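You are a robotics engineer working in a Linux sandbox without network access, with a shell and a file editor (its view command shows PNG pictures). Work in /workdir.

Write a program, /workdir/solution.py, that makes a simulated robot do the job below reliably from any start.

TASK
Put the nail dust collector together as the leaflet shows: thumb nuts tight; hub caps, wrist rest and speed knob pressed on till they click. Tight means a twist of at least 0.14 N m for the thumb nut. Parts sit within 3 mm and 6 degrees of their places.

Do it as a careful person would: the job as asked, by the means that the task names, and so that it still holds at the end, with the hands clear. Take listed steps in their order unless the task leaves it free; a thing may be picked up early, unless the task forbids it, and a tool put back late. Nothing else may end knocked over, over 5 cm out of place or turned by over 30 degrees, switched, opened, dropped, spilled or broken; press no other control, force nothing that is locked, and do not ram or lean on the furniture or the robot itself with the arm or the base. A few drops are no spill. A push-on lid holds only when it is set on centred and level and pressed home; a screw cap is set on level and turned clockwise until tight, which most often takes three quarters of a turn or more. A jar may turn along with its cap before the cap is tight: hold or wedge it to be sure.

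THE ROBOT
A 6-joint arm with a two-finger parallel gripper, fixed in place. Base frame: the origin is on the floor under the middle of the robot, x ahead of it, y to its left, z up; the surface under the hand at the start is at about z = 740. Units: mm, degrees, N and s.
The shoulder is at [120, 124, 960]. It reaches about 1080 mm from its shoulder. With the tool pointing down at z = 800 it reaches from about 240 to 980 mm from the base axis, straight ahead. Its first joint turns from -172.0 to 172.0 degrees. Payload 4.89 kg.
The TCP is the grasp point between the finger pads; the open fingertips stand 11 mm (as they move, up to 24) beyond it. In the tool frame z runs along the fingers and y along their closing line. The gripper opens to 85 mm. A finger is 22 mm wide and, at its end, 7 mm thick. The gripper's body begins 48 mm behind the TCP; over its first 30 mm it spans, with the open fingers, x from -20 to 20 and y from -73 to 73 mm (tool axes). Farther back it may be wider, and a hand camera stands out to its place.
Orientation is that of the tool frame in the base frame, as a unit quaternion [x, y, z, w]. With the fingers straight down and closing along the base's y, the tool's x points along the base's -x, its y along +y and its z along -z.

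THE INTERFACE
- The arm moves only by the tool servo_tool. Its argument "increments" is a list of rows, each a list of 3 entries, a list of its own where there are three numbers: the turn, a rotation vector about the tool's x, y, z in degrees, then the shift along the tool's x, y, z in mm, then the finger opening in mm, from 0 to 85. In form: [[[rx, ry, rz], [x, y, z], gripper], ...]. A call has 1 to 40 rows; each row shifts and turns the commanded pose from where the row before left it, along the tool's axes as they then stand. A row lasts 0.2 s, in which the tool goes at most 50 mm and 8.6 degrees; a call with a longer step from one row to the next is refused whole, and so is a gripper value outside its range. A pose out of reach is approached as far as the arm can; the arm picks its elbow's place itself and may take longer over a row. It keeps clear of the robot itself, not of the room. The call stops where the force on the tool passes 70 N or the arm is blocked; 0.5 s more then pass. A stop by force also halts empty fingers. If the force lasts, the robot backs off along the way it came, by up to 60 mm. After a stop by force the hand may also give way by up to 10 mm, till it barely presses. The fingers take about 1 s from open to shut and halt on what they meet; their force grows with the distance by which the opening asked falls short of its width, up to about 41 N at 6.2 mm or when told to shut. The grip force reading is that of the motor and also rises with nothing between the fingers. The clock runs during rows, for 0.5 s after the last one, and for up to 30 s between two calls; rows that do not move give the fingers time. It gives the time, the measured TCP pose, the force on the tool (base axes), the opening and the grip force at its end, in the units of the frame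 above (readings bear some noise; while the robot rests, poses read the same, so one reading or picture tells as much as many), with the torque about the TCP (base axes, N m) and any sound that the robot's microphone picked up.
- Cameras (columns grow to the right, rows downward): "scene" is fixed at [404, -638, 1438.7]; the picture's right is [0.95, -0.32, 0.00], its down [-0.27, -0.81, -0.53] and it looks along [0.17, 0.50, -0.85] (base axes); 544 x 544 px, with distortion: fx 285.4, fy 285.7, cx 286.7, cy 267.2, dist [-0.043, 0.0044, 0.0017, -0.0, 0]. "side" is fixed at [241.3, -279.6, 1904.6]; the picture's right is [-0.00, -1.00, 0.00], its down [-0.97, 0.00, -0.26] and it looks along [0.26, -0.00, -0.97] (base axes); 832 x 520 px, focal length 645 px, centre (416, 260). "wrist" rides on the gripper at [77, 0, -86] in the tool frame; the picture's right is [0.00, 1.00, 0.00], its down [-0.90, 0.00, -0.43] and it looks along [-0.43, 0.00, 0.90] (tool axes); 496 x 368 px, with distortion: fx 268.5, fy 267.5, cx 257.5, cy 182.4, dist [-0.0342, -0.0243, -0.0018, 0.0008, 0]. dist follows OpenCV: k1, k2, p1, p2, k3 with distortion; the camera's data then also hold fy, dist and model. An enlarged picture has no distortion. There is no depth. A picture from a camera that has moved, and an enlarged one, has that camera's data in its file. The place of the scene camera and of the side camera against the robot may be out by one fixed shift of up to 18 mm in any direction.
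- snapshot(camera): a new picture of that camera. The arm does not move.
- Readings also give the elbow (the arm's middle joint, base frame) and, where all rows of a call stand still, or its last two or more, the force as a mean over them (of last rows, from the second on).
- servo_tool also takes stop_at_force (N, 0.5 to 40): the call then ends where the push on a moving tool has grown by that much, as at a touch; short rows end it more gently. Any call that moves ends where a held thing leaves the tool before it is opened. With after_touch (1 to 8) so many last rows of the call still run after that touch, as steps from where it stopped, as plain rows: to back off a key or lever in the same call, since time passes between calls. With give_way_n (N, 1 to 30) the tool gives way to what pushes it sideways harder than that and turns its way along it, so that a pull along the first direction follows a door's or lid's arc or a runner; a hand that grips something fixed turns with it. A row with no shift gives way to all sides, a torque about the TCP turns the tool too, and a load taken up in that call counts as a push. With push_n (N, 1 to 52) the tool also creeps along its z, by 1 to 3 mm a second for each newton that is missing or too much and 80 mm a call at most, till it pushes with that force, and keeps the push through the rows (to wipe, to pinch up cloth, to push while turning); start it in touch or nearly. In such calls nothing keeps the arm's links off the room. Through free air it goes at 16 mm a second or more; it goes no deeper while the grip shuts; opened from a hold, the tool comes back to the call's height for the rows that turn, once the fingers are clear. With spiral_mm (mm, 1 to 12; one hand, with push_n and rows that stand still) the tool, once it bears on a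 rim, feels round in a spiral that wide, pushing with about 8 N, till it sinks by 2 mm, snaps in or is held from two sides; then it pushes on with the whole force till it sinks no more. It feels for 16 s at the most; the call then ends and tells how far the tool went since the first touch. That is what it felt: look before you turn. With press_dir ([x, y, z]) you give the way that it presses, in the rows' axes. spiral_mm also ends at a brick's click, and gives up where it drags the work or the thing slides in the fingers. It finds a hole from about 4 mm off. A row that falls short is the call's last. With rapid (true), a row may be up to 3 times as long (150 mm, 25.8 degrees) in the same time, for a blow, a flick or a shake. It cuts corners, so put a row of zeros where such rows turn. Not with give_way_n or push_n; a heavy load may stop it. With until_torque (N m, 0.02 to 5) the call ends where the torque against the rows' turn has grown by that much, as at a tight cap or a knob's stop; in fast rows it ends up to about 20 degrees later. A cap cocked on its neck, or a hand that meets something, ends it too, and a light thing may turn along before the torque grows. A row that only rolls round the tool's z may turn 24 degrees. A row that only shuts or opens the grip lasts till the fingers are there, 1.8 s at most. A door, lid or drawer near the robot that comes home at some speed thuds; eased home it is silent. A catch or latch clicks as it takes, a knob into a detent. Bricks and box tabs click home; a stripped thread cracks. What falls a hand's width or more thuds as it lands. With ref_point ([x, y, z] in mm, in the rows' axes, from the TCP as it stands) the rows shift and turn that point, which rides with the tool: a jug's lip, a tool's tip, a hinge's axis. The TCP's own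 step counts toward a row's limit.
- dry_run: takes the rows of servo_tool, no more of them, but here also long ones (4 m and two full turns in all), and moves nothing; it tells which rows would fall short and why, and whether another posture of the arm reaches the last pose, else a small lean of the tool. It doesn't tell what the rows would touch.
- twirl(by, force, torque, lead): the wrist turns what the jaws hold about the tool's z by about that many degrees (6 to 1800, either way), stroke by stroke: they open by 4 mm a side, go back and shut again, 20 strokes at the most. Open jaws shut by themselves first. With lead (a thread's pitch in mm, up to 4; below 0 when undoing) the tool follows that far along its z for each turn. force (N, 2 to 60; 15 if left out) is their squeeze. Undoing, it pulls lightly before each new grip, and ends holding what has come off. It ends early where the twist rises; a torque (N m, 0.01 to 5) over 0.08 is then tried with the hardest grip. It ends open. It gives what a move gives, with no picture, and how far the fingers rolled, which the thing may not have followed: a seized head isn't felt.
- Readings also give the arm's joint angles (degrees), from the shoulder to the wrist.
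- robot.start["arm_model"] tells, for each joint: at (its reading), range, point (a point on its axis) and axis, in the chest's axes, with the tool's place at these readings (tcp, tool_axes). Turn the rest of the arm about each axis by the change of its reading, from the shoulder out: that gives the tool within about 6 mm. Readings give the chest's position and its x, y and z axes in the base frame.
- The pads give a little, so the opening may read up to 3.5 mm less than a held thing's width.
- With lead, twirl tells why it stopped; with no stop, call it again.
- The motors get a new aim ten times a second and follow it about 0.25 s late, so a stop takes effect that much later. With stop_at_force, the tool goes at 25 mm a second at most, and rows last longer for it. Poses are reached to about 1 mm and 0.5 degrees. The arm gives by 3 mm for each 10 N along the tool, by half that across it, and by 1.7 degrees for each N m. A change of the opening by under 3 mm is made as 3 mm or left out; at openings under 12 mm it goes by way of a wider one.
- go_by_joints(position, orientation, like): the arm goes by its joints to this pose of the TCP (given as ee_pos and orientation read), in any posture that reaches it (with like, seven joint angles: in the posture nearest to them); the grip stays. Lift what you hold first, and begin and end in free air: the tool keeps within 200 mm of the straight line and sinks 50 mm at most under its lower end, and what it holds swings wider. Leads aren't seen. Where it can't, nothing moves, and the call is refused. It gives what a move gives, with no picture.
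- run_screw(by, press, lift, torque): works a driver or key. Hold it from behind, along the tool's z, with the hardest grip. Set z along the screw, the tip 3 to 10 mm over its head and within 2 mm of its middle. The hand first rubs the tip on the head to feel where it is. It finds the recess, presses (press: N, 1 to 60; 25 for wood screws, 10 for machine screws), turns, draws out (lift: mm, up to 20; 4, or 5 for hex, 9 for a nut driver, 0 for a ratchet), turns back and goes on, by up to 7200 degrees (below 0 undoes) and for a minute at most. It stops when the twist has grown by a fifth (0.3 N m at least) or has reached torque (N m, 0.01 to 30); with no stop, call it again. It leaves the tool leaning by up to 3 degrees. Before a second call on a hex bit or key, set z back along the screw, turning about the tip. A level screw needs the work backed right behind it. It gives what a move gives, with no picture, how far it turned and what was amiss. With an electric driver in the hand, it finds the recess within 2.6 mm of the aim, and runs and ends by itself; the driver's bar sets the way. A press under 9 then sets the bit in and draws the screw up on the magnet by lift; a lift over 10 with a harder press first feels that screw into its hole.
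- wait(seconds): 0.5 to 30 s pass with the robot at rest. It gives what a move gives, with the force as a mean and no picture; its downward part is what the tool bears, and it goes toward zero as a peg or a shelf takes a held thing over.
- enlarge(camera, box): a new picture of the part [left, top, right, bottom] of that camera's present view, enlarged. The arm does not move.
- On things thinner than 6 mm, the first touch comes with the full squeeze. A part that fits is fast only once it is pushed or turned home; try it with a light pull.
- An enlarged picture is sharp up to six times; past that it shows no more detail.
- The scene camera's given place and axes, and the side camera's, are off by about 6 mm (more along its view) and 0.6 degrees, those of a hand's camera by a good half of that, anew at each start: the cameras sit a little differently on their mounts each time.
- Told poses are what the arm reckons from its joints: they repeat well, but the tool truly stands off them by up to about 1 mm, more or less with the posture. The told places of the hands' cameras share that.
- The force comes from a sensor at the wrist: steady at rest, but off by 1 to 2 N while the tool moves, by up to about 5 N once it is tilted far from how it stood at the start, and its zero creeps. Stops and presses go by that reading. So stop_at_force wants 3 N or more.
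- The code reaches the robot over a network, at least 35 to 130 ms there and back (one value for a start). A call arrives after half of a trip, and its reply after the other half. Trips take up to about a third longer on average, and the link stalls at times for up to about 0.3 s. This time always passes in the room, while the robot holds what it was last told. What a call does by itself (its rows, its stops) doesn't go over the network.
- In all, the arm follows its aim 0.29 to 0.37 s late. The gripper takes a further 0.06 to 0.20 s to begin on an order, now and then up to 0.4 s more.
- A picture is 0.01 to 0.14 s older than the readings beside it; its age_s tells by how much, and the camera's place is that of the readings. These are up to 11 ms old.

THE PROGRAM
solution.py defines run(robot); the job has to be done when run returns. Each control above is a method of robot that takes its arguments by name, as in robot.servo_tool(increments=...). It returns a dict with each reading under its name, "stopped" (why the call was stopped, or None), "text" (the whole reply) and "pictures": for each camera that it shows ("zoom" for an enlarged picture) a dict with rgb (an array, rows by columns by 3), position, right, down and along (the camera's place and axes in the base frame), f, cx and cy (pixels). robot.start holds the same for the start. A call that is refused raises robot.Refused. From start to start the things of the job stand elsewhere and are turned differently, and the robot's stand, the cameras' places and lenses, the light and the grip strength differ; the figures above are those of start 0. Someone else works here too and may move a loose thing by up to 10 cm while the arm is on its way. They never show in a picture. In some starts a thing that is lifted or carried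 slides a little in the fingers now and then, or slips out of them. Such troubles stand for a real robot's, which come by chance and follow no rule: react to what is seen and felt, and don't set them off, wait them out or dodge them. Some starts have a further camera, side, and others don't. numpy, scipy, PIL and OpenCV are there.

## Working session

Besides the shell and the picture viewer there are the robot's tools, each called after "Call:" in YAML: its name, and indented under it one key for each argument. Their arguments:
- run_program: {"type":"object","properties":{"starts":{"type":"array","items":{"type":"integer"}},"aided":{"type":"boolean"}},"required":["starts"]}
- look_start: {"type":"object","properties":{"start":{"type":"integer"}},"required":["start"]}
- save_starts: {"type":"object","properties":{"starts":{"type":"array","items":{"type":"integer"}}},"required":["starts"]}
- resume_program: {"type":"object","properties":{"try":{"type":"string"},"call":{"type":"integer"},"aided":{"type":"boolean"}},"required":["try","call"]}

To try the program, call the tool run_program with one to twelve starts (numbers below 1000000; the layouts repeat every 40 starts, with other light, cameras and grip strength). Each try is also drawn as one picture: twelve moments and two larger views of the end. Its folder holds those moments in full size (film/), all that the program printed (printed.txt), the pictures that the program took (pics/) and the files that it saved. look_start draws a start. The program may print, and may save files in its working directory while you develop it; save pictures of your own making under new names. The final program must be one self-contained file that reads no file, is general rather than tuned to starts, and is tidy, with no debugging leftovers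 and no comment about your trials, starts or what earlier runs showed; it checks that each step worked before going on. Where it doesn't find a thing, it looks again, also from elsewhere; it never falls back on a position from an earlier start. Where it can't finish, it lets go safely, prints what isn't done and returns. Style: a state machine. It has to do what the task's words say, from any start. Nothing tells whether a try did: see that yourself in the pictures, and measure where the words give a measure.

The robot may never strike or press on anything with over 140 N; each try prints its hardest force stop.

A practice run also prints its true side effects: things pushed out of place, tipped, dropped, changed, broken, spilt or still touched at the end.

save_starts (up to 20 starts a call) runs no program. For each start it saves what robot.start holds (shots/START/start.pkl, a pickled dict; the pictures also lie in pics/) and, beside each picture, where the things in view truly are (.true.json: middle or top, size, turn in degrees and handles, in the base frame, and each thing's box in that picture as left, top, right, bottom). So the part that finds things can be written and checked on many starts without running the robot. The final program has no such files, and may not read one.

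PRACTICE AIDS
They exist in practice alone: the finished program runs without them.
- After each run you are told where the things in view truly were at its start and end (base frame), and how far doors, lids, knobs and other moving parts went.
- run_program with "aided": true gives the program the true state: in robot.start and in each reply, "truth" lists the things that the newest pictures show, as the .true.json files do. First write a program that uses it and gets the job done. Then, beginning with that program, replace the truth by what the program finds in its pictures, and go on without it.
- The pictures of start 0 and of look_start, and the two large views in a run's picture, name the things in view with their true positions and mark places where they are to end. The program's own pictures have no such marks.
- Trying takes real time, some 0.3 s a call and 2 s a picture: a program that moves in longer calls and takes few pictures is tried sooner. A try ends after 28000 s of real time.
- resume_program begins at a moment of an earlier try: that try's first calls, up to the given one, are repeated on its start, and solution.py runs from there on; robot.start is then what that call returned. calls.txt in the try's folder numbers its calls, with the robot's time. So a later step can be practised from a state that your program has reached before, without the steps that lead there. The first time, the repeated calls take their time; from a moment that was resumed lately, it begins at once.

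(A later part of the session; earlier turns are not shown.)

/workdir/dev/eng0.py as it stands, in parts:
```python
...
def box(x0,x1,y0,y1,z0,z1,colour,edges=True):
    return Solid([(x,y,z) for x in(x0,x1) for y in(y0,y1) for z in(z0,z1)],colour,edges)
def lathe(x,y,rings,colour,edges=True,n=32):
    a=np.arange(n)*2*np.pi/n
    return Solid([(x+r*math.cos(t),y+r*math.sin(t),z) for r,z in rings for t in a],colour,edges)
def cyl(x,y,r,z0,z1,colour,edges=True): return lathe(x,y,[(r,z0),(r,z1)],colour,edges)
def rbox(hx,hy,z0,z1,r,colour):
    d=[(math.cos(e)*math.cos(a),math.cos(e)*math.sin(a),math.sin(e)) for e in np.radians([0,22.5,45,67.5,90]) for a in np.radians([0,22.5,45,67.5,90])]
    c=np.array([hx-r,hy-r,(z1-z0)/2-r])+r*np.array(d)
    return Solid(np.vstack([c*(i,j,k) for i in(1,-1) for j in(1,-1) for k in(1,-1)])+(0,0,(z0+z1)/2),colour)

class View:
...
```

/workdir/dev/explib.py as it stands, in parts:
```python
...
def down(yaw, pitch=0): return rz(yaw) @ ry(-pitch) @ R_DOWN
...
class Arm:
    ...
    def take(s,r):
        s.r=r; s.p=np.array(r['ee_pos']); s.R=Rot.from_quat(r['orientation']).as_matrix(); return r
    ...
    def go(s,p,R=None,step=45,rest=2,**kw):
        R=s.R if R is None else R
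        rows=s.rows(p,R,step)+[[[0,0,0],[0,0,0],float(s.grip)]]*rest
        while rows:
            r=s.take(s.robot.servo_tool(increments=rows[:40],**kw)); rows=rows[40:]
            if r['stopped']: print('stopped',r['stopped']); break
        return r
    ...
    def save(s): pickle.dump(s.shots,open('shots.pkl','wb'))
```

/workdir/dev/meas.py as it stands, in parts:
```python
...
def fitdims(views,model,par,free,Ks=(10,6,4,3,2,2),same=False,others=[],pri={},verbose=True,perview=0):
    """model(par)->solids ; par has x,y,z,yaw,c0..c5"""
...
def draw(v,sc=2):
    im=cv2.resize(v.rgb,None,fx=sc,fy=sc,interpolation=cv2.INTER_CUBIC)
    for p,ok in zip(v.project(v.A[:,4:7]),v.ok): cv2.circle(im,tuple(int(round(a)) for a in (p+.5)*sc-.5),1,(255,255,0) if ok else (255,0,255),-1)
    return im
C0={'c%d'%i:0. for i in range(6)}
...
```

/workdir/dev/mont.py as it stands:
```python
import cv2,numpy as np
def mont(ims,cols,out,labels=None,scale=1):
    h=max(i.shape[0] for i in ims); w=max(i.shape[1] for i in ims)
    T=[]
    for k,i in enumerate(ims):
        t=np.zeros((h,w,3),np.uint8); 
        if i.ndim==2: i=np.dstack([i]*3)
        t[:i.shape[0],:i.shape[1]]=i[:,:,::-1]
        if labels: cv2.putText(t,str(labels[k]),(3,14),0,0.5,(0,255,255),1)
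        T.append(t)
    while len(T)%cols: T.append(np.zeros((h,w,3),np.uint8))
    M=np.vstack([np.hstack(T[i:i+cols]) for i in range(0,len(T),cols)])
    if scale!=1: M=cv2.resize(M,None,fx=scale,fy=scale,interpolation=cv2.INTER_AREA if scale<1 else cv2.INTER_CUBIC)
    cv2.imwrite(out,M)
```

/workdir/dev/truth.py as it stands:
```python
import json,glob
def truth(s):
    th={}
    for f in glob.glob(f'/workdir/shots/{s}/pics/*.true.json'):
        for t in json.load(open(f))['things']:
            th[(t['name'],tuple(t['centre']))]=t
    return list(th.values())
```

Call:
run_program:
  starts: [7]
  aided: true

```text
start 7: the program crashed; ended at 193 s after 123 calls; force stops 0; side effects: none; picture: runs/006_start7/film.png
truly, at the start (base frame, mm): dust collector base middle [598.0, -243.0, 794.0], turned -90.0 degrees; fan motor middle [687.0, -44.0, 766.0], turned -45.0 degrees; fan rotor middle [578.0, -464.0, 749.0], turned -87.0 degrees; fan motor middle [435.0, -242.0, 766.0], turned 123.0 degrees; fan rotor middle [438.0, -593.0, 749.0], turned 7.0 degrees; fan duct middle [814.0, 102.0, 781.0], turned -111.0 degrees; pleated filter middle [558.0, 14.0, 751.0], turned -73.0 degrees; grille middle [698.0, -579.0, 748.0], turned -87.0 degrees; hub cap middle [437.0, -450.0, 746.0], turned 134.0 degrees; hub cap middle [786.0, -476.0, 746.0], turned -47.0 degrees; thumb nut middle [803.0, -57.0, 746.0], turned 31.0 degrees; thumb nut middle [784.0, -259.0, 746.0], turned -50.0 degrees; thumb nut middle [775.0, -379.0, 746.0], turned -5.0 degrees; thumb nut middle [462.0, -311.0, 746.0], turned -94.0 degrees; wrist rest middle [419.0, -80.0, 767.0], turned 106.0 degrees; speed knob middle [543.0, -547.0, 748.0], turned -11.0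 degrees
truly, at the end (base frame, mm): dust collector base middle [598.0, -243.0, 794.0], turned -90.0 degrees; fan motor middle [687.0, -44.0, 766.0], turned -45.0 degrees; fan rotor middle [578.0, -464.0, 749.0], turned -87.0 degrees; fan motor middle [435.0, -242.0, 766.0], turned 123.0 degrees; fan rotor middle [438.0, -593.0, 749.0], turned 7.0 degrees; fan duct middle [814.0, 102.0, 781.0], turned -111.0 degrees; pleated filter middle [558.0, 14.0, 751.0], turned -73.0 degrees; grille middle [698.0, -579.0, 748.0], turned -87.0 degrees; hub cap middle [437.0, -450.0, 746.0], turned 134.0 degrees; hub cap middle [786.0, -476.0, 746.0], turned -47.0 degrees; thumb nut middle [803.0, -57.0, 746.0], turned 31.0 degrees; thumb nut middle [784.0, -259.0, 746.0], turned -50.0 degrees; thumb nut middle [775.0, -379.0, 746.0], turned -5.0 degrees; thumb nut middle [462.0, -311.0, 746.0], turned -94.0 degrees; wrist rest middle [419.0, -80.0, 767.0], turned 106.0 degrees; speed knob middle [543.0, -547.0, 748.0], turned -11.0 degrees
 895.] err [ 23.4 -17.8  12.8] [ 0.28 -4.52 -0.01] [-99.1, -23.9, 0.0, 158.8, 154.7, 60.0, -53.8]
look [ 471. -410.  931.] err [-0.2 -0.2 -0.4] [-0.15  0.06  0.05] [-58.3, 17.0, 0.0, 102.6, 119.6, 90.2, 71.8]
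look [433. -80. 958.] err [-0.7 -0.1  0.6] [0.07 0.08 0.25] [-26.9, -1.0, 0.0, 116.2, 97.3, 98.8, -25.7]
look [198. -41. 932.] err [102.3 -16.7  29.6] [ -0.21 -15.11  -0.31] [-69.8, -67.4, 0.0, 150.4, 93.4, 72.9, -58.0]
look [419.  94. 952.] err [-0.6  0.6  0.3] [ 0.06 -0.09 -0.1 ] [9.6, -6.7, 0.0, 127.8, 116.8, 114.7, 100.7]
look [ 565. -106.  958.] err [-0.  -1.1  1.1] [ 0.07 -0.35 -0.15] [-24.6, 17.0, 0.0, 95.0, 92.9, 94.9, 166.3]
look [572.  14. 942.] err [-0.4  0.5  0.3] [ 0.   -0.04  0.  ] [-11.6, 17.6, 0.0, 96.7, 94.6, 93.9, -10.9]
look [410.  14. 942.] err [ 0.8  0.4 -0.9] [-0.29  0.39 -0.3 ] [-26.8, -28.4, 0.0, 148.8, 138.8, 81.2, -25.0]
look [588. 185. 936.] err [-0.3 -1.  -0.5] [ 0.09 -0.   -0.24] [15.0, 21.3, 0.0, 96.2, 106.5, 112.6, 117.4]
look [679.  35. 945.] err [ 0.  -0.5  0.2] [ 0.34 -0.32  0.02] [-7.4, 28.2, 0.0, 81.4, 95.6, 94.7, 163.1]
look [ 823.  102. 1022.] err [-0.4  1.1 -0.2] [-0.02 -0.39  0.11] [-2.1, 64.2, 0.0, 5.0, 48.9, 90.8, -2.0]
look [ 659.  102. 1013.] err [-0.4 -0.3  0.2] [ 0.   -0.18  0.  ] [-3.5, 10.0, 0.0, 103.6, 128.4, 89.1, -3.4]
look [ 814.  -25. 1015.] err [-0.2  0.3 -0.5] [-0.07 -0.02  0.09] [-15.3, 36.9, 0.0, 59.4, 93.6, 80.4, -105.5]
look [ 912.  119. 1014.] err [ -91.2 -132.    -9.6] [ -3.09  -2.53 -26.1 ] [-11.6, 39.3, 0.0, 56.2, 92.9, 88.5, -175.4]
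look [ 649. -561.  933.] err [172.2 551.3  71.7] [  -3.95   -1.09 -175.82] [-11.2, 39.2, 0.0, 56.4, 93.3, 89.0, -175.4]
Traceback (most recent call last):
  File "solution.py", line 62, in run
    a.look_at(c,yaw,pitch,d); a.zoom(n,c,h); a.shots[-1]['at']=c
                              ~~~~~~^^^^^^^
  File "solution.py", line 38, in zoom
    z=s.robot.enlarge(camera='wrist',box=box)['pictures']['zoom']; z['name']=name; z['p']=s.p;z['R']=s.R; s.shots.append(z); return z
      ~~~~~~~~~~~~~~~^^^^^^^^^^^^^^^^^^^^^^^^
Refused: 631 is not a number from 0 to 496
```

```bash
cd /workdir; cat >> dev/meas.py <<'E'
import glob,json
def loadpics(d):
    out=[]
    for f in sorted(glob.glob(d+'/pics/*.png')):
        j=json.load(open(f[:-3]+'json')); j={k:(np.array(v) if isinstance(v,list) else v) for k,v in j.items()}; j['rgb']=cv2.imread(f)[:,:,::-1].copy(); j['file']=f.split('/')[-1]; out.append(j)
    return out
E
python3 - <<'E'
exec(open('/workdir/dev/meas.py').read())
S=[s for s in loadpics('runs/006_start7') if 'zoom' in s['file']]
print(len(S))
mont([s['rgb'][::-1,::-1] for s in S[5:25]],5,'tmp/a.png',labels=range(5,25),scale=.8)
mont([s['rgb'][::-1,::-1] for s in S[25:]],5,'tmp/b.png',labels=range(25,60),scale=.8)
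E
```

```text
41
```

View /workdir/tmp/a.png

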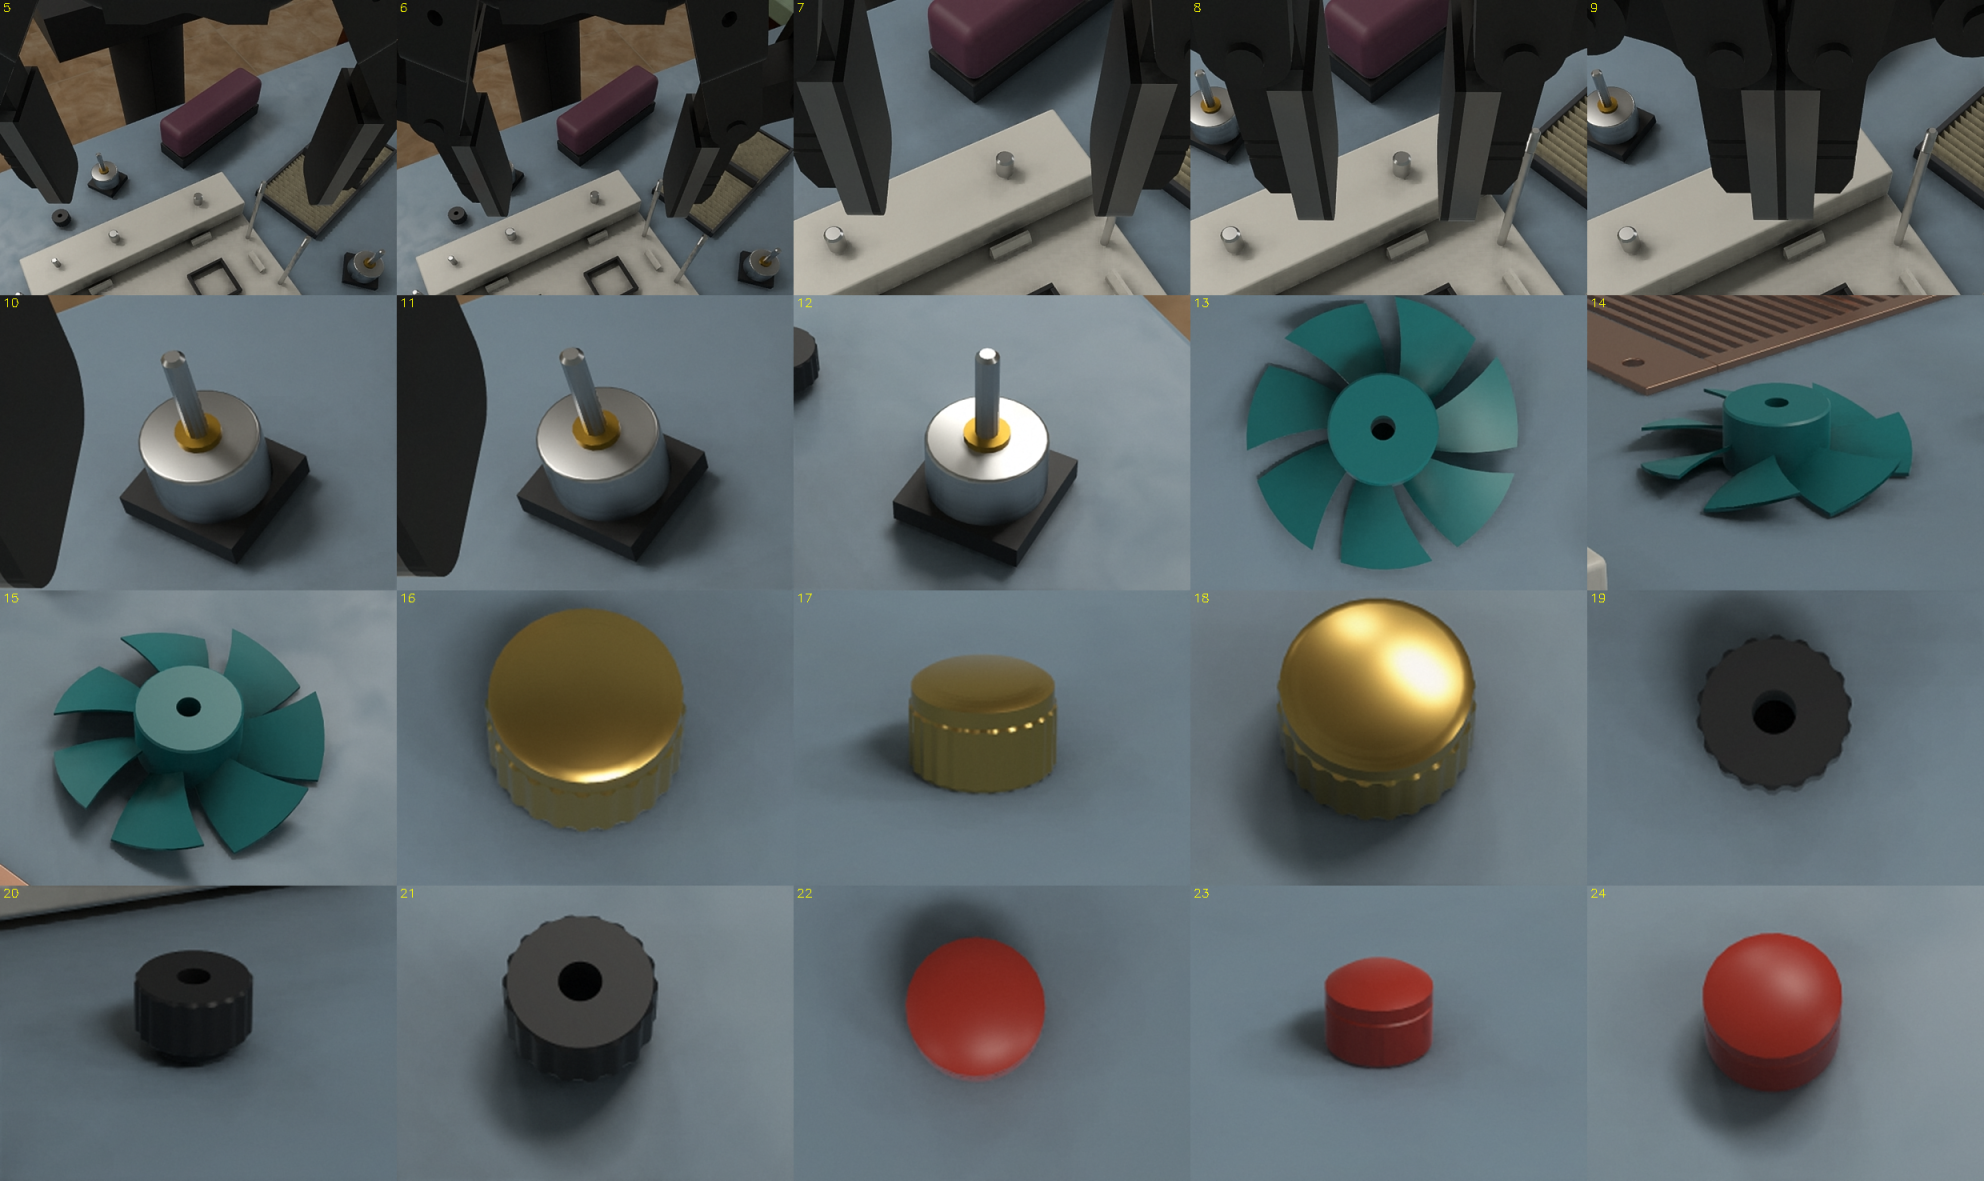

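View /workdir/tmp/b.png

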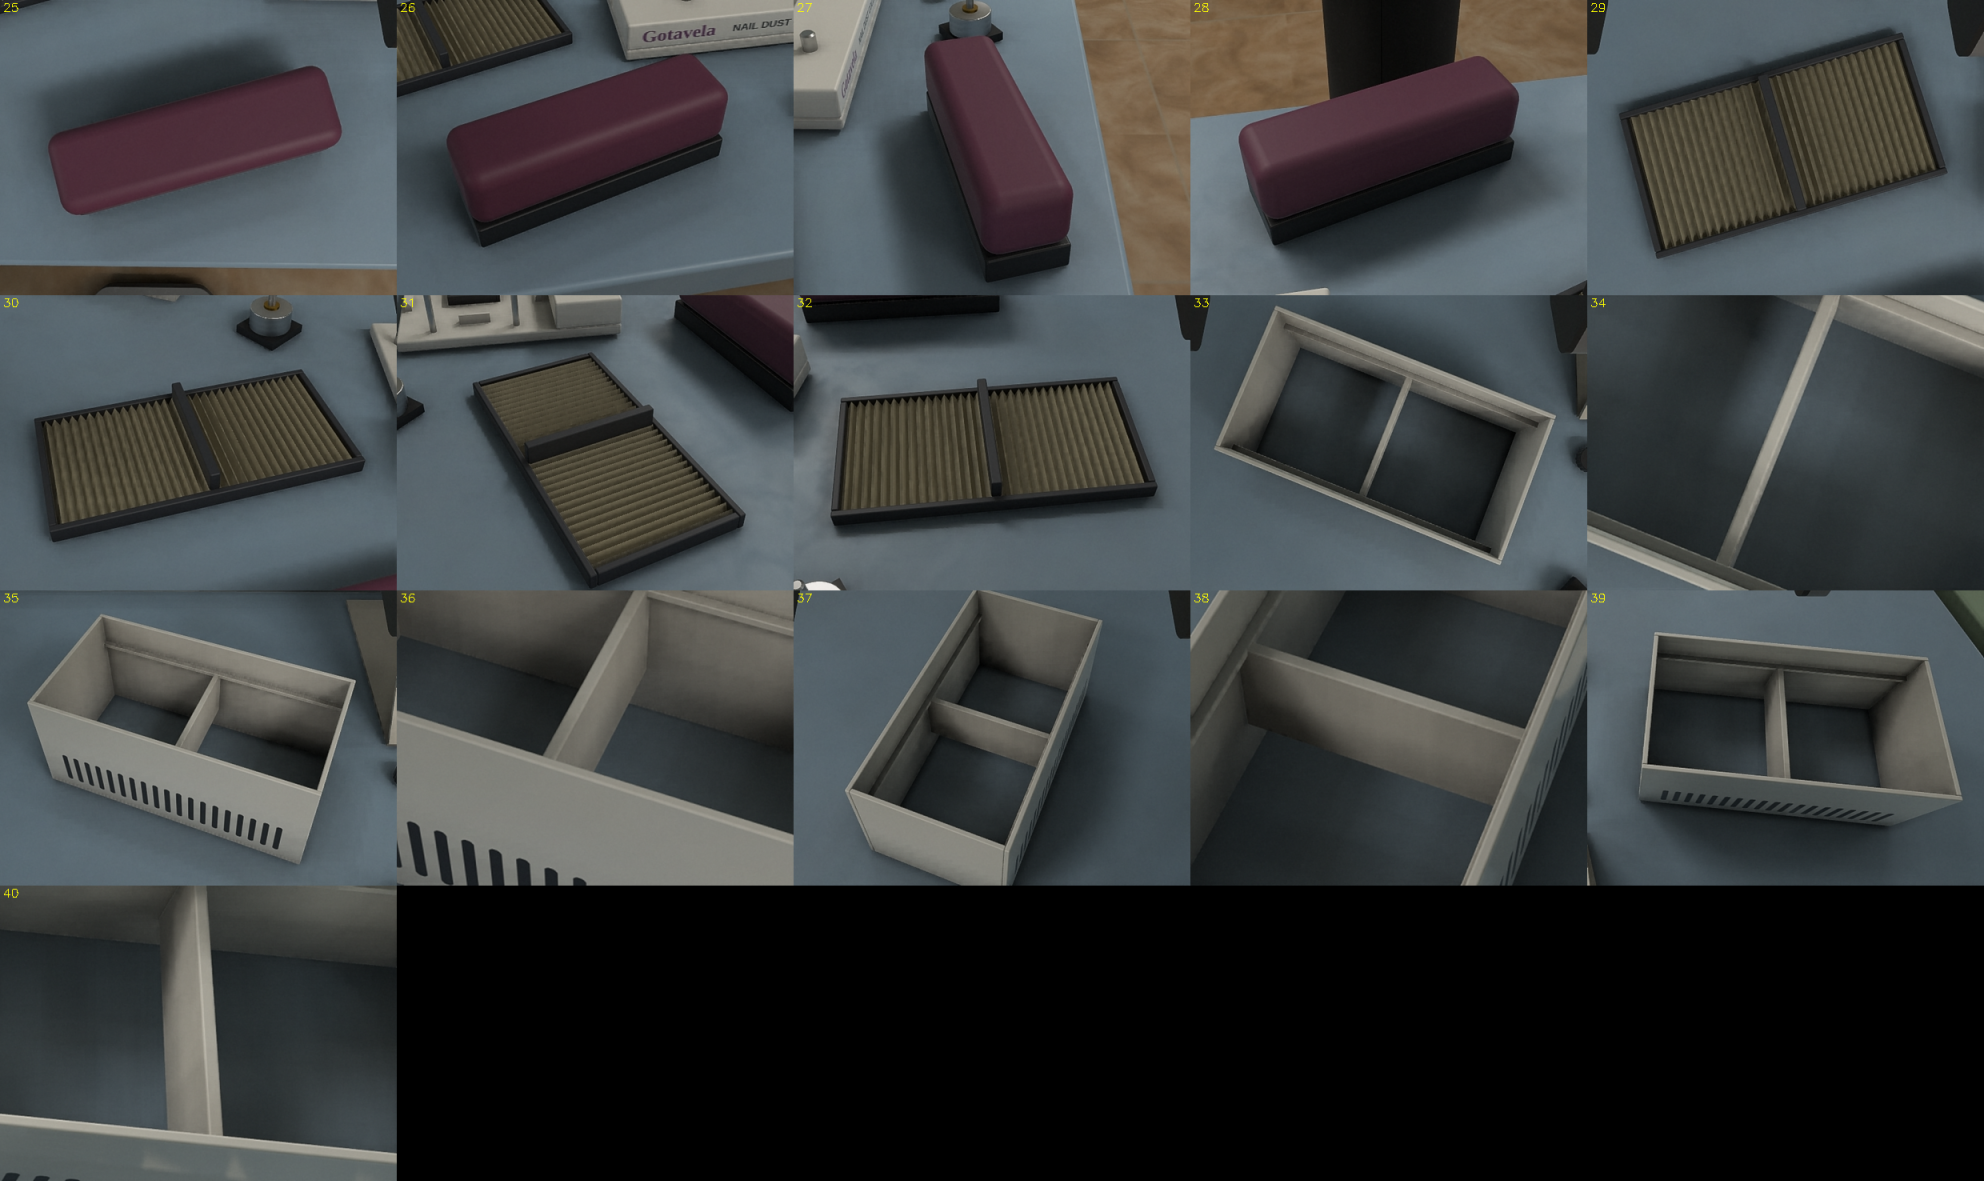

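```bash
cd /workdir; cat > tmp/f3.py <<'E'
exec(open('/workdir/dev/meas.py').read())
View.PIX=-.5
S=[s for s in loadpics('runs/006_start7') if 'zoom' in s['file']]
V=[View(s) for s in S]
for i,v in enumerate(V): v.grp=i
p=pickle.load(open('tmp/p5b.pkl','rb')); p={k:v for k,v in p.items() if k[0]!='v'}; p.update(C0); p.update(x=598,y=-243,z=740,yaw=-90,fy=27,sy=27,py=-61)
p=fitdims(V[:5],base,p,['x','y','yaw']+list(C0),Ks=(14,10,6,4,3))
p=fitdims(V[:5],base,p,['x','y','z','yaw']+list(C0),Ks=(3,3),perview=.1)
C={k:p[k] for k in C0}; C['pix']=-.5; C['z']=740; pickle.dump(C,open('tmp/c6.pkl','wb'))
def motor(p): return [box(-p['h'],p['h'],-p['h'],p['h'],0,p['fz'],'black'),cyl(0,0,p['r'],p['fz'],p['bz'],'steel'),cyl(0,0,p['cr'],p['bz'],p['cz'],'brass'),lathe(0,0,[(p['sr'],p['cz']),(p['sr'],p['sz']-1),(p['sr']-1,p['sz'])],'white')]
def rotor(p): return [cyl(0,0,p['r'],5,p['hz'],'teal'),cyl(0,0,p['hr'],p['hz']-1,p['hz']+.01,'hole')]
def knob(p): return [lathe(0,0,[(p['r'],0),(p['r'],p['z1']),(p['r2'],p['z2']),(p['r2']*.7,p['z2']*.4+.6*p['z3']),(.1,p['z3'])],'gold')]
def cap(p): return [lathe(0,0,[(p['r'],0),(p['r'],p['z2']),(p['r']*.7,p['z2']*.49+.51*p['z3']),(p['r']*.35,p['z2']*.12+.88*p['z3']),(.1,p['z3'])],'red')]
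def nut(p): return [cyl(0,0,p['r'],p['z1'],p['z2'],'black'),cyl(0,0,p['r0'],0,p['z1'],'black'),cyl(0,0,p['hr'],p['z2']-1,p['z2']+.01,'hole')]
def rest(p): return [box(-p['bx'],p['bx'],-p['by'],p['by'],0,p['bz'],'black'),rbox(p['hx'],p['hy'],p['z0'],p['z1'],p['r'],'plum')]
def filt(p):
    X,Y,w,h=p['hx'],p['hy'],p['w'],p['h']
    return [box(-X,X,-Y,-Y+w,0,h,'black'),box(-X,X,Y-w,Y,0,h,'black'),box(-X,-X+w,-Y,Y,0,h,'black'),box(X-w,X,-Y,Y,0,h,'black'),box(-X+1,X-1,-Y+1,Y-1,1,p['ph'],'paper',False),box(-p['rx'],p['rx'],-p['ry'],p['ry'],3,p['rz'],'black')]
def duct(p):
    X,Y,w,h=p['hx'],p['hy'],p['w'],p['h']
    return [box(-X,X,-Y,-Y+w,0,h,'white'),box(-X,X,Y-w,Y,0,h,'white'),box(-X,-X+w,-Y,Y,0,h,'white'),box(X-w,X,-Y,Y,0,h,'white'),box(-p['rx'],p['rx'],-Y+1,Y-1,p['r0'],p['r1'],'white')]
out=[]
for nm,mod,vs,xy,d,same in (('motor',motor,[10,11,12],(435,-242,123),dict(h=18,fz=6,r=15,bz=24,cr=5.5,cz=26,sr=3,sz=52),False),
   ('rotor',rotor,[13,14,15],(578,-464,0),dict(r=15,hz=18,hr=3.3),True),
   ('knob',knob,[16,17,18],(543,-547,0),dict(r=13,z1=11,r2=12.6,z2=14,z3=16),False),
   ('nut',nut,[19,20,21],(462,-311,0),dict(r=10,z1=3,z2=13,r0=6.5,hr=2.7),False),
   ('cap',cap,[22,23,24],(437,-450,0),dict(r=9,z2=10.5,z3=13),False),
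   ('rest',rest,[25,26,27,28],(419,-80,106),dict(bx=75,by=21,bz=14,hx=76,hy=22.5,z0=12,z1=54,r=8),False),
   ('filt',filt,[29,30,31,32],(558,14,-73),dict(hx=92,hy=46,w=4,h=10,ph=7,rx=3,ry=44,rz=21.5),False),
   ('duct',duct,[33,34,35,36,37,38,39,40],(814,102,-111),dict(hx=96,hy=50,w=3,h=83,rx=2,r0=25,r1=58),False)):
    q=dict(C,x=xy[0],y=xy[1],yaw=xy[2],**d); vs=[V[i] for i in vs]; print(nm)
    f=['x','y']+(['yaw'] if nm in('motor','rest','filt','duct') else [])
    q=fitdims(vs,mod,q,f+list(d),Ks=(14,12,10,6,4,3),same=same,pri={k:1 for k in d})
    out+=[draw(v,1) for v in vs[:3]]
mont(out,6,'tmp/a.png',scale=.67)
E
time python3 tmp/f3.py
```

```text
rms 0.237 {'x': 597.42, 'y': -242.17, 'yaw': -90.33, 'c0': -1.59, 'c1': -2.97, 'c2': 0.85, 'c3': -0.01, 'c4': 0.03, 'c5': -0.22}
rms 0.177 {'x': 597.67, 'y': -242.16, 'z': 740.89, 'yaw': -90.1, 'c0': -2.39, 'c1': -2.41, 'c2': 0.09, 'c3': 0.01, 'c4': 0.16, 'c5': -0.44, 'v0x': 0.0, 'v0y': -0.0, 'v0z': -0.01, 'v1x': -0.0, 'v1y': -0.02, 'v1z': 0.08, 'v2x': 0.37, 'v2y': 0.01, 'v2z': -0.02, 'v3x': 0.34, 'v3y': 0.08, 'v3z': 0.01, 'v4x': -0.03, 'v4y': -0.03, 'v4z': -0.33}
motor
rms 0.315 {'x': 433.64, 'y': -241.0, 'yaw': 122.81, 'h': 16.89, 'fz': 8.25, 'r': 15.59, 'bz': 24.18, 'cr': 5.59, 'cz': 27.43, 'sr': 3.03, 'sz': 52.2}
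rotor
rms 0.237 {'x': 578.39, 'y': -463.82, 'r': 14.7, 'hz': 18.66, 'hr': 3.38}
knob
rms 0.223 {'x': 542.41, 'y': -546.58, 'r': 12.45, 'z1': 11.0, 'r2': 12.53, 'z2': 16.09, 'z3': 16.0}
nut
rms 0.528 {'x': 461.66, 'y': -310.49, 'r': 9.92, 'z1': 4.36, 'z2': 13.56, 'r0': 6.61, 'hr': 3.08}
cap
rms 0.481 {'x': 437.42, 'y': -449.35, 'r': 8.95, 'z2': 11.55, 'z3': 13.0}
rest
rms 0.307 {'x': 418.81, 'y': -79.8, 'yaw': 105.81, 'bx': 74.66, 'by': 20.84, 'bz': 15.63, 'hx': 75.9, 'hy': 22.43, 'z0': 16.14, 'z1': 54.4, 'r': 8.43}
filt
rms 0.28 {'x': 557.94, 'y': 14.72, 'yaw': -73.25, 'hx': 92.4, 'hy': 46.06, 'w': 0.57, 'h': 10.99, 'ph': 7.0, 'rx': 8.13, 'ry': 42.19, 'rz': 12.08}
duct
rms 0.289 {'x': 814.04, 'y': 103.02, 'yaw': -111.33, 'hx': 95.66, 'hy': 49.79, 'w': 2.05, 'h': 84.14, 'rx': 1.96, 'r0': 21.76, 'r1': 60.34}
real	0m5.130s
user	0m7.773s
sys	0m0.243s
```

View /workdir/tmp/a.png

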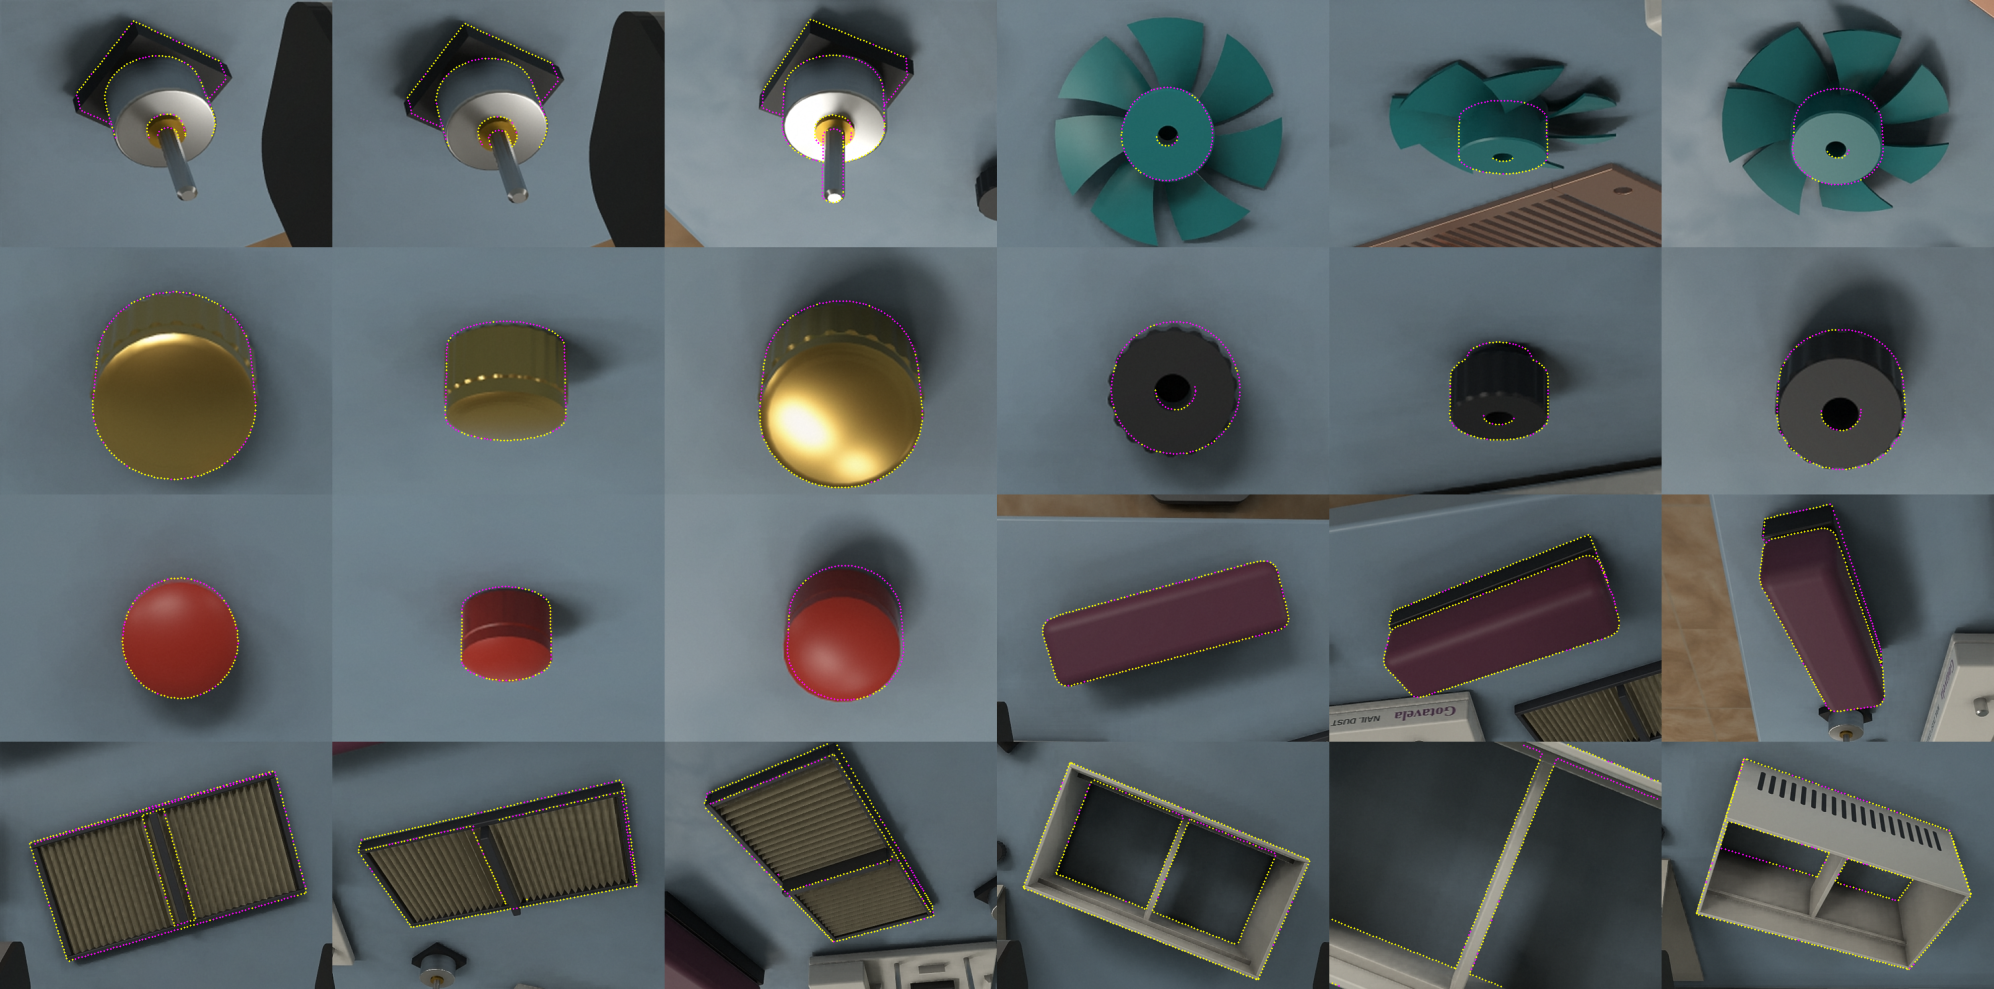

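```bash
cd /workdir; cat > dev/exp4.py <<'E'

def run(robot):
    a=Arm(robot)
    def pr(tag,r): print(tag,r['time'],r['ee_pos'],r['orientation'],r['contact_force'],r['finger_gap'],r['stopped'],{k:v for k,v in r.items() if k not in robot.start and k not in('truth','pictures') and 'joints allow' not in k})
    def rows(dz,n,g): return [[[0,0,0],[0,0,dz],g]]*n
    P=[560,-640]
    a.go([P[0],P[1],1000],down(-40,0))
    for g in (85,45,20,0):
        a.grip=g; a.take(robot.servo_tool(increments=rows(0,1,g)))
        a.go([P[0],P[1]-40,775],down(-40,0))
        pr('touch%d'%g,a.take(robot.servo_tool(increments=rows(1,40,g),stop_at_force=4)))
        pr(' wait',a.take(robot.wait(seconds=0.5)))
        if g==0:
            print(a.r['text'])
            pr('press 4mm',a.take(robot.servo_tool(increments=rows(1,4,g))))
            pr('zero',a.take(robot.servo_tool(increments=rows(0,3,g))))
            pr('zero',a.take(robot.servo_tool(increments=rows(0,3,g))))
            pr('press 2mm',a.take(robot.servo_tool(increments=rows(1,2,g))))
            pr('back 2mm',a.take(robot.servo_tool(increments=rows(-1,2,g))))
            pr('back 10mm',a.take(robot.servo_tool(increments=rows(-5,2,g))))
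            pr('push 15',a.take(robot.servo_tool(increments=rows(0,15,g),push_n=15))); print(a.r['text'])
            pr('zero',a.take(robot.servo_tool(increments=rows(0,3,g))))
            pr('back 10mm',a.take(robot.servo_tool(increments=rows(-5,2,g))))
            pr('fast touch',a.take(robot.servo_tool(increments=rows(4,10,g),stop_at_force=4)))
        a.go([P[0],P[1]-40,800],down(-40,0))
    # hand pictures
    sc=robot.start['pictures']['scene']
    for yaw,g in ((-30,85),(-30,45),(-30,0),(60,45)):
        a.grip=g; a.go([480,-330,1000],down(yaw,0),rest=6)
        for cam in('scene','side'):
            c=robot.start['pictures'][cam]; v=a.p+[0,0,70]-c['position']; z=v@c['along']
            u=c['cx']+c['f']*(v@c['right'])/z; w=c['cy']+c['f']*(v@c['down'])/z; h=c['f']*130/z
            try:
                z=robot.enlarge(camera=cam,box=[int(u-h),int(w-h),int(u+h),int(w+h)])['pictures']['zoom']; z.update(p=a.p,R=a.R,gap=a.r['finger_gap'],name=cam); a.shots.append(z)
            except robot.Refused as e: print(e)
    a.save()
E
cat dev/explib.py dev/exp4.py > solution.py; python3 -c "
import sys; sys.path.insert(0,'dev')
from truth import *
for t in truth(12): print(t['name'],t['centre'],t['yaw'])"
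```

```text
dust collector base [618.0, -242.0, 794.0] -76.0
fan motor [397.0, -432.0, 766.0] 164.0
fan rotor [457.0, -577.0, 749.0] -101.0
fan motor [421.0, -259.0, 766.0] 86.0
fan rotor [490.0, -470.0, 749.0] -163.0
fan duct [756.0, 78.0, 781.0] 110.0
pleated filter [549.0, 22.0, 751.0] -71.0
grille [748.0, -573.0, 748.0] -92.0
hub cap [370.0, -66.0, 746.0] 166.0
hub cap [625.0, -449.0, 746.0] -159.0
thumb nut [791.0, -79.0, 746.0] -18.0
thumb nut [687.0, -411.0, 746.0] -87.0
thumb nut [472.0, -180.0, 746.0] 57.0
thumb nut [471.0, -394.0, 746.0] 8.0
wrist rest [429.0, -18.0, 767.0] -87.0
speed knob [542.0, -659.0, 748.0] -168.0
```

```bash
cd /workdir; sed -i 's/P=\[560,-640\]/P=[580,-520]/' dev/exp4.py; cat dev/explib.py dev/exp4.py > solution.py
```

```text
(no output)
```

Call:
run_program:
  starts: [12]

```text
start 12: the program ran to its end; ended at 68 s after 43 calls; force stops 0; side effects: none; picture: runs/007_start12/film.png
truly, at the start (base frame, mm): dust collector base middle [618.0, -242.0, 794.0], turned -76.0 degrees; fan motor middle [397.0, -432.0, 766.0], turned 164.0 degrees; fan rotor middle [457.0, -577.0, 749.0], turned -101.0 degrees; fan motor middle [421.0, -259.0, 766.0], turned 86.0 degrees; fan rotor middle [490.0, -470.0, 749.0], turned -163.0 degrees; fan duct middle [756.0, 78.0, 781.0], turned 110.0 degrees; pleated filter middle [549.0, 22.0, 751.0], turned -71.0 degrees; grille middle [748.0, -573.0, 748.0], turned -92.0 degrees; hub cap middle [370.0, -66.0, 746.0], turned 166.0 degrees; hub cap middle [625.0, -449.0, 746.0], turned -159.0 degrees; thumb nut middle [791.0, -79.0, 746.0], turned -18.0 degrees; thumb nut middle [687.0, -411.0, 746.0], turned -87.0 degrees; thumb nut middle [472.0, -180.0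, 746.0], turned 57.0 degrees; thumb nut middle [471.0, -394.0, 746.0], turned 8.0 degrees; wrist rest middle [429.0, -18.0, 767.0], turned -87.0 degrees; speed knob middle [542.0, -659.0, 748.0], turned -168.0 degrees
truly, at the end (base frame, mm): dust collector base middle [618.0, -242.0, 794.0], turned -76.0 degrees; fan motor middle [397.0, -432.0, 766.0], turned 164.0 degrees; fan rotor middle [457.0, -577.0, 749.0], turned -101.0 degrees; fan motor middle [421.0, -259.0, 766.0], turned 86.0 degrees; fan rotor middle [490.0, -470.0, 749.0], turned -163.0 degrees; fan duct middle [756.0, 78.0, 781.0], turned 110.0 degrees; pleated filter middle [549.0, 22.0, 751.0], turned -71.0 degrees; grille middle [748.0, -573.0, 748.0], turned -92.0 degrees; hub cap middle [370.0, -66.0, 746.0], turned 166.0 degrees; hub cap middle [625.0, -449.0, 746.0], turned -159.0 degrees; thumb nut middle [791.0, -79.0, 746.0], turned -18.0 degrees; thumb nut middle [687.0, -411.0, 746.0], turned -87.0 degrees; thumb nut middle [472.0, -180.0, 746.0], turned 57.0 degrees; thumb nut middle [471.0, -394.0, 746.0], turned 8.0 degrees; wrist rest middle [429.0, -18.0, 767.0], turned -87.0 degrees; speed knob middle [542.0, -659.0, 748.0], turned -168.0 degrees
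n row 15': "the force on the tool changed by as much as was asked; the commanded pose now lies on the row's line, as far along as the tool got"}
 wait 39.7 [580.2, -560.8, 763.9] [0.339, 0.941, 0.001, 0.001] [-0.1, 0.3, 0.6] 0.0 None {'mean force': [-0.36, 0.09, 0.71]}
time: 39.7
ee_pos: [580.2, -560.8, 763.9]
orientation: [0.339, 0.941, 0.001, 0.001]
contact_force: [-0.1, 0.3, 0.6]
mean force: [-0.36, 0.09, 0.71]
torque: [-0.02, -0.03, 0.02]
finger_gap: 0.0
grip_force: 28.1
joint angles: [-57.3, 50.9, 0.0, 73.6, 124.5, 89.9, -17.7]
elbow: [244.0, -274.1, 1228.0]
chest position: [-0.0, -0.1, 960.1]
chest axes: [[1.0, 0.0, 0.0], [0.0, 1.0, 0.0], [0.0, 0.0, 1.0]]
press 4mm 41.1 [580.2, -560.8, 763.8] [0.339, 0.941, 0.0, 0.001] [-1.6, 1.9, 8.7] 0.0 None {}
zero 42.4 [580.2, -560.8, 763.8] [0.339, 0.941, 0.0, 0.001] [-1.7, 1.9, 8.6] 0.0 None {'mean force': [-1.65, 1.96, 8.67]}
zero 43.7 [580.2, -560.8, 763.8] [0.339, 0.941, 0.0, 0.001] [-1.6, 2.0, 8.8] 0.0 None {'mean force': [-1.65, 1.96, 8.69]}
press 2mm 44.8 [580.2, -560.8, 763.8] [0.339, 0.941, 0.0, 0.001] [-2.1, 2.8, 12.7] 0.0 None {}
back 2mm 45.8 [580.2, -560.8, 763.8] [0.339, 0.941, 0.0, 0.001] [-1.5, 1.9, 8.7] 0.0 None {}
back 10mm 46.9 [579.9, -560.3, 769.5] [0.339, 0.941, 0.001, 0.0] [0.0, -0.3, -0.4] 0.0 None {}
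push 15 50.5 [580.1, -560.7, 764.1] [0.339, 0.941, 0.0, 0.001] [-3.0, 3.5, 14.2] 0.0 None {'mean force': [-2.85, 3.43, 13.63]}
time: 50.5
ee_pos: [580.1, -560.7, 764.1]
orientation: [0.339, 0.941, 0.0, 0.001]
contact_force: [-3.0, 3.5, 14.2]
mean force: [-2.85, 3.43, 13.63]
torque: [0.16, 0.04, 0.03]
finger_gap: 0.0
grip_force: 28.7
joint angles: [-57.3, 51.0, 0.0, 73.6, 124.5, 90.0, -17.7]
elbow: [244.0, -274.0, 1227.8]
joints allow a turn about the tool's z of: [190.0, -150.0]
chest position: [-0.3, 0.2, 960.1]
chest axes: [[1.0, 0.0, 0.0003], [0.0, 1.0, -0.0003], [-0.0003, 0.0003, 1.0]]
zero 51.8 [580.1, -560.7, 764.1] [0.339, 0.941, 0.0, 0.001] [-3.1, 3.6, 14.0] 0.0 None {'mean force': [-3.01, 3.52, 14.13]}
back 10mm 52.9 [579.9, -560.6, 766.8] [0.339, 0.941, 0.001, 0.0] [-0.4, -0.4, -0.2] 0.0 None {}
fast touch 54.0 [580.2, -560.7, 764.1] [0.339, 0.941, 0.001, 0.0] [-0.5, -0.1, 0.6] 0.0 stopped in row 3: the force on the tool changed by as much as was asked; the commanded pose now lies on the row's line, as far along as the tool got {'stopped in row 3': "the force on the tool changed by as much as was asked; the commanded pose now lies on the row's line, as far along as the tool got"}
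```

```bash
cd /workdir; head -40 runs/007*/printed.txt | cut -c1-220;  python3 - <<'E'
import sys; sys.path.insert(0,'dev')
from mont import *; import pickle,glob
S=pickle.load(open(glob.glob('runs/007*/shots.pkl')[0],'rb'))
mont([s['rgb'] for s in S if s['name']=='scene'],4,'tmp/a.png',scale=.9)
E
```

```text
touch85 12.6 [579.8, -560.3, 751.0] [0.343, 0.939, 0.0, 0.001] [-0.1, -0.2, 1.1] 85.0 stopped in row 29: the force on the tool changed by as much as was asked; the commanded pose now lies on the row's line, as far along 
 wait 13.6 [579.8, -560.3, 751.1] [0.343, 0.939, 0.001, 0.001] [-0.2, -0.3, 1.0] 85.0 None {'mean force': [-0.23, -0.17, 1.01]}
touch45 21.8 [580.1, -559.9, 761.8] [0.339, 0.941, 0.001, 0.0] [0.0, 0.0, 0.9] 45.2 stopped in row 17: the force on the tool changed by as much as was asked; the commanded pose now lies on the row's line, as far along as
 wait 22.8 [580.1, -559.9, 761.8] [0.339, 0.941, 0.0, 0.001] [0.2, -0.3, 0.6] 45.2 None {'mean force': [-0.01, -0.06, 0.65]}
touch20 30.1 [579.8, -559.9, 764.3] [0.343, 0.939, 0.001, 0.0] [0.4, 0.1, 1.3] 20.3 stopped in row 15: the force on the tool changed by as much as was asked; the commanded pose now lies on the row's line, as far along as
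 wait 31.2 [579.8, -559.9, 764.3] [0.343, 0.939, 0.001, 0.001] [0.3, 0.2, 1.0] 20.3 None {'mean force': [0.16, 0.2, 1.03]}
touch0 38.6 [580.1, -560.7, 763.9] [0.339, 0.941, 0.001, 0.0] [-0.3, 0.1, 0.9] 0.0 stopped in row 15: the force on the tool changed by as much as was asked; the commanded pose now lies on the row's line, as far along as 
 wait 39.7 [580.2, -560.8, 763.9] [0.339, 0.941, 0.001, 0.001] [-0.1, 0.3, 0.6] 0.0 None {'mean force': [-0.36, 0.09, 0.71]}
time: 39.7
ee_pos: [580.2, -560.8, 763.9]
orientation: [0.339, 0.941, 0.001, 0.001]
contact_force: [-0.1, 0.3, 0.6]
mean force: [-0.36, 0.09, 0.71]
torque: [-0.02, -0.03, 0.02]
finger_gap: 0.0
grip_force: 28.1
joint angles: [-57.3, 50.9, 0.0, 73.6, 124.5, 89.9, -17.7]
elbow: [244.0, -274.1, 1228.0]
chest position: [-0.0, -0.1, 960.1]
chest axes: [[1.0, 0.0, 0.0], [0.0, 1.0, 0.0], [0.0, 0.0, 1.0]]
press 4mm 41.1 [580.2, -560.8, 763.8] [0.339, 0.941, 0.0, 0.001] [-1.6, 1.9, 8.7] 0.0 None {}
zero 42.4 [580.2, -560.8, 763.8] [0.339, 0.941, 0.0, 0.001] [-1.7, 1.9, 8.6] 0.0 None {'mean force': [-1.65, 1.96, 8.67]}
zero 43.7 [580.2, -560.8, 763.8] [0.339, 0.941, 0.0, 0.001] [-1.6, 2.0, 8.8] 0.0 None {'mean force': [-1.65, 1.96, 8.69]}
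press 2mm 44.8 [580.2, -560.8, 763.8] [0.339, 0.941, 0.0, 0.001] [-2.1, 2.8, 12.7] 0.0 None {}
back 2mm 45.8 [580.2, -560.8, 763.8] [0.339, 0.941, 0.0, 0.001] [-1.5, 1.9, 8.7] 0.0 None {}
back 10mm 46.9 [579.9, -560.3, 769.5] [0.339, 0.941, 0.001, 0.0] [0.0, -0.3, -0.4] 0.0 None {}
push 15 50.5 [580.1, -560.7, 764.1] [0.339, 0.941, 0.0, 0.001] [-3.0, 3.5, 14.2] 0.0 None {'mean force': [-2.85, 3.43, 13.63]}
time: 50.5
ee_pos: [580.1, -560.7, 764.1]
orientation: [0.339, 0.941, 0.0, 0.001]
contact_force: [-3.0, 3.5, 14.2]
mean force: [-2.85, 3.43, 13.63]
torque: [0.16, 0.04, 0.03]
finger_gap: 0.0
grip_force: 28.7
joint angles: [-57.3, 51.0, 0.0, 73.6, 124.5, 90.0, -17.7]
elbow: [244.0, -274.0, 1227.8]
joints allow a turn about the tool's z of: [190.0, -150.0]
chest position: [-0.3, 0.2, 960.1]
chest axes: [[1.0, 0.0, 0.0003], [0.0, 1.0, -0.0003], [-0.0003, 0.0003, 1.0]]
```

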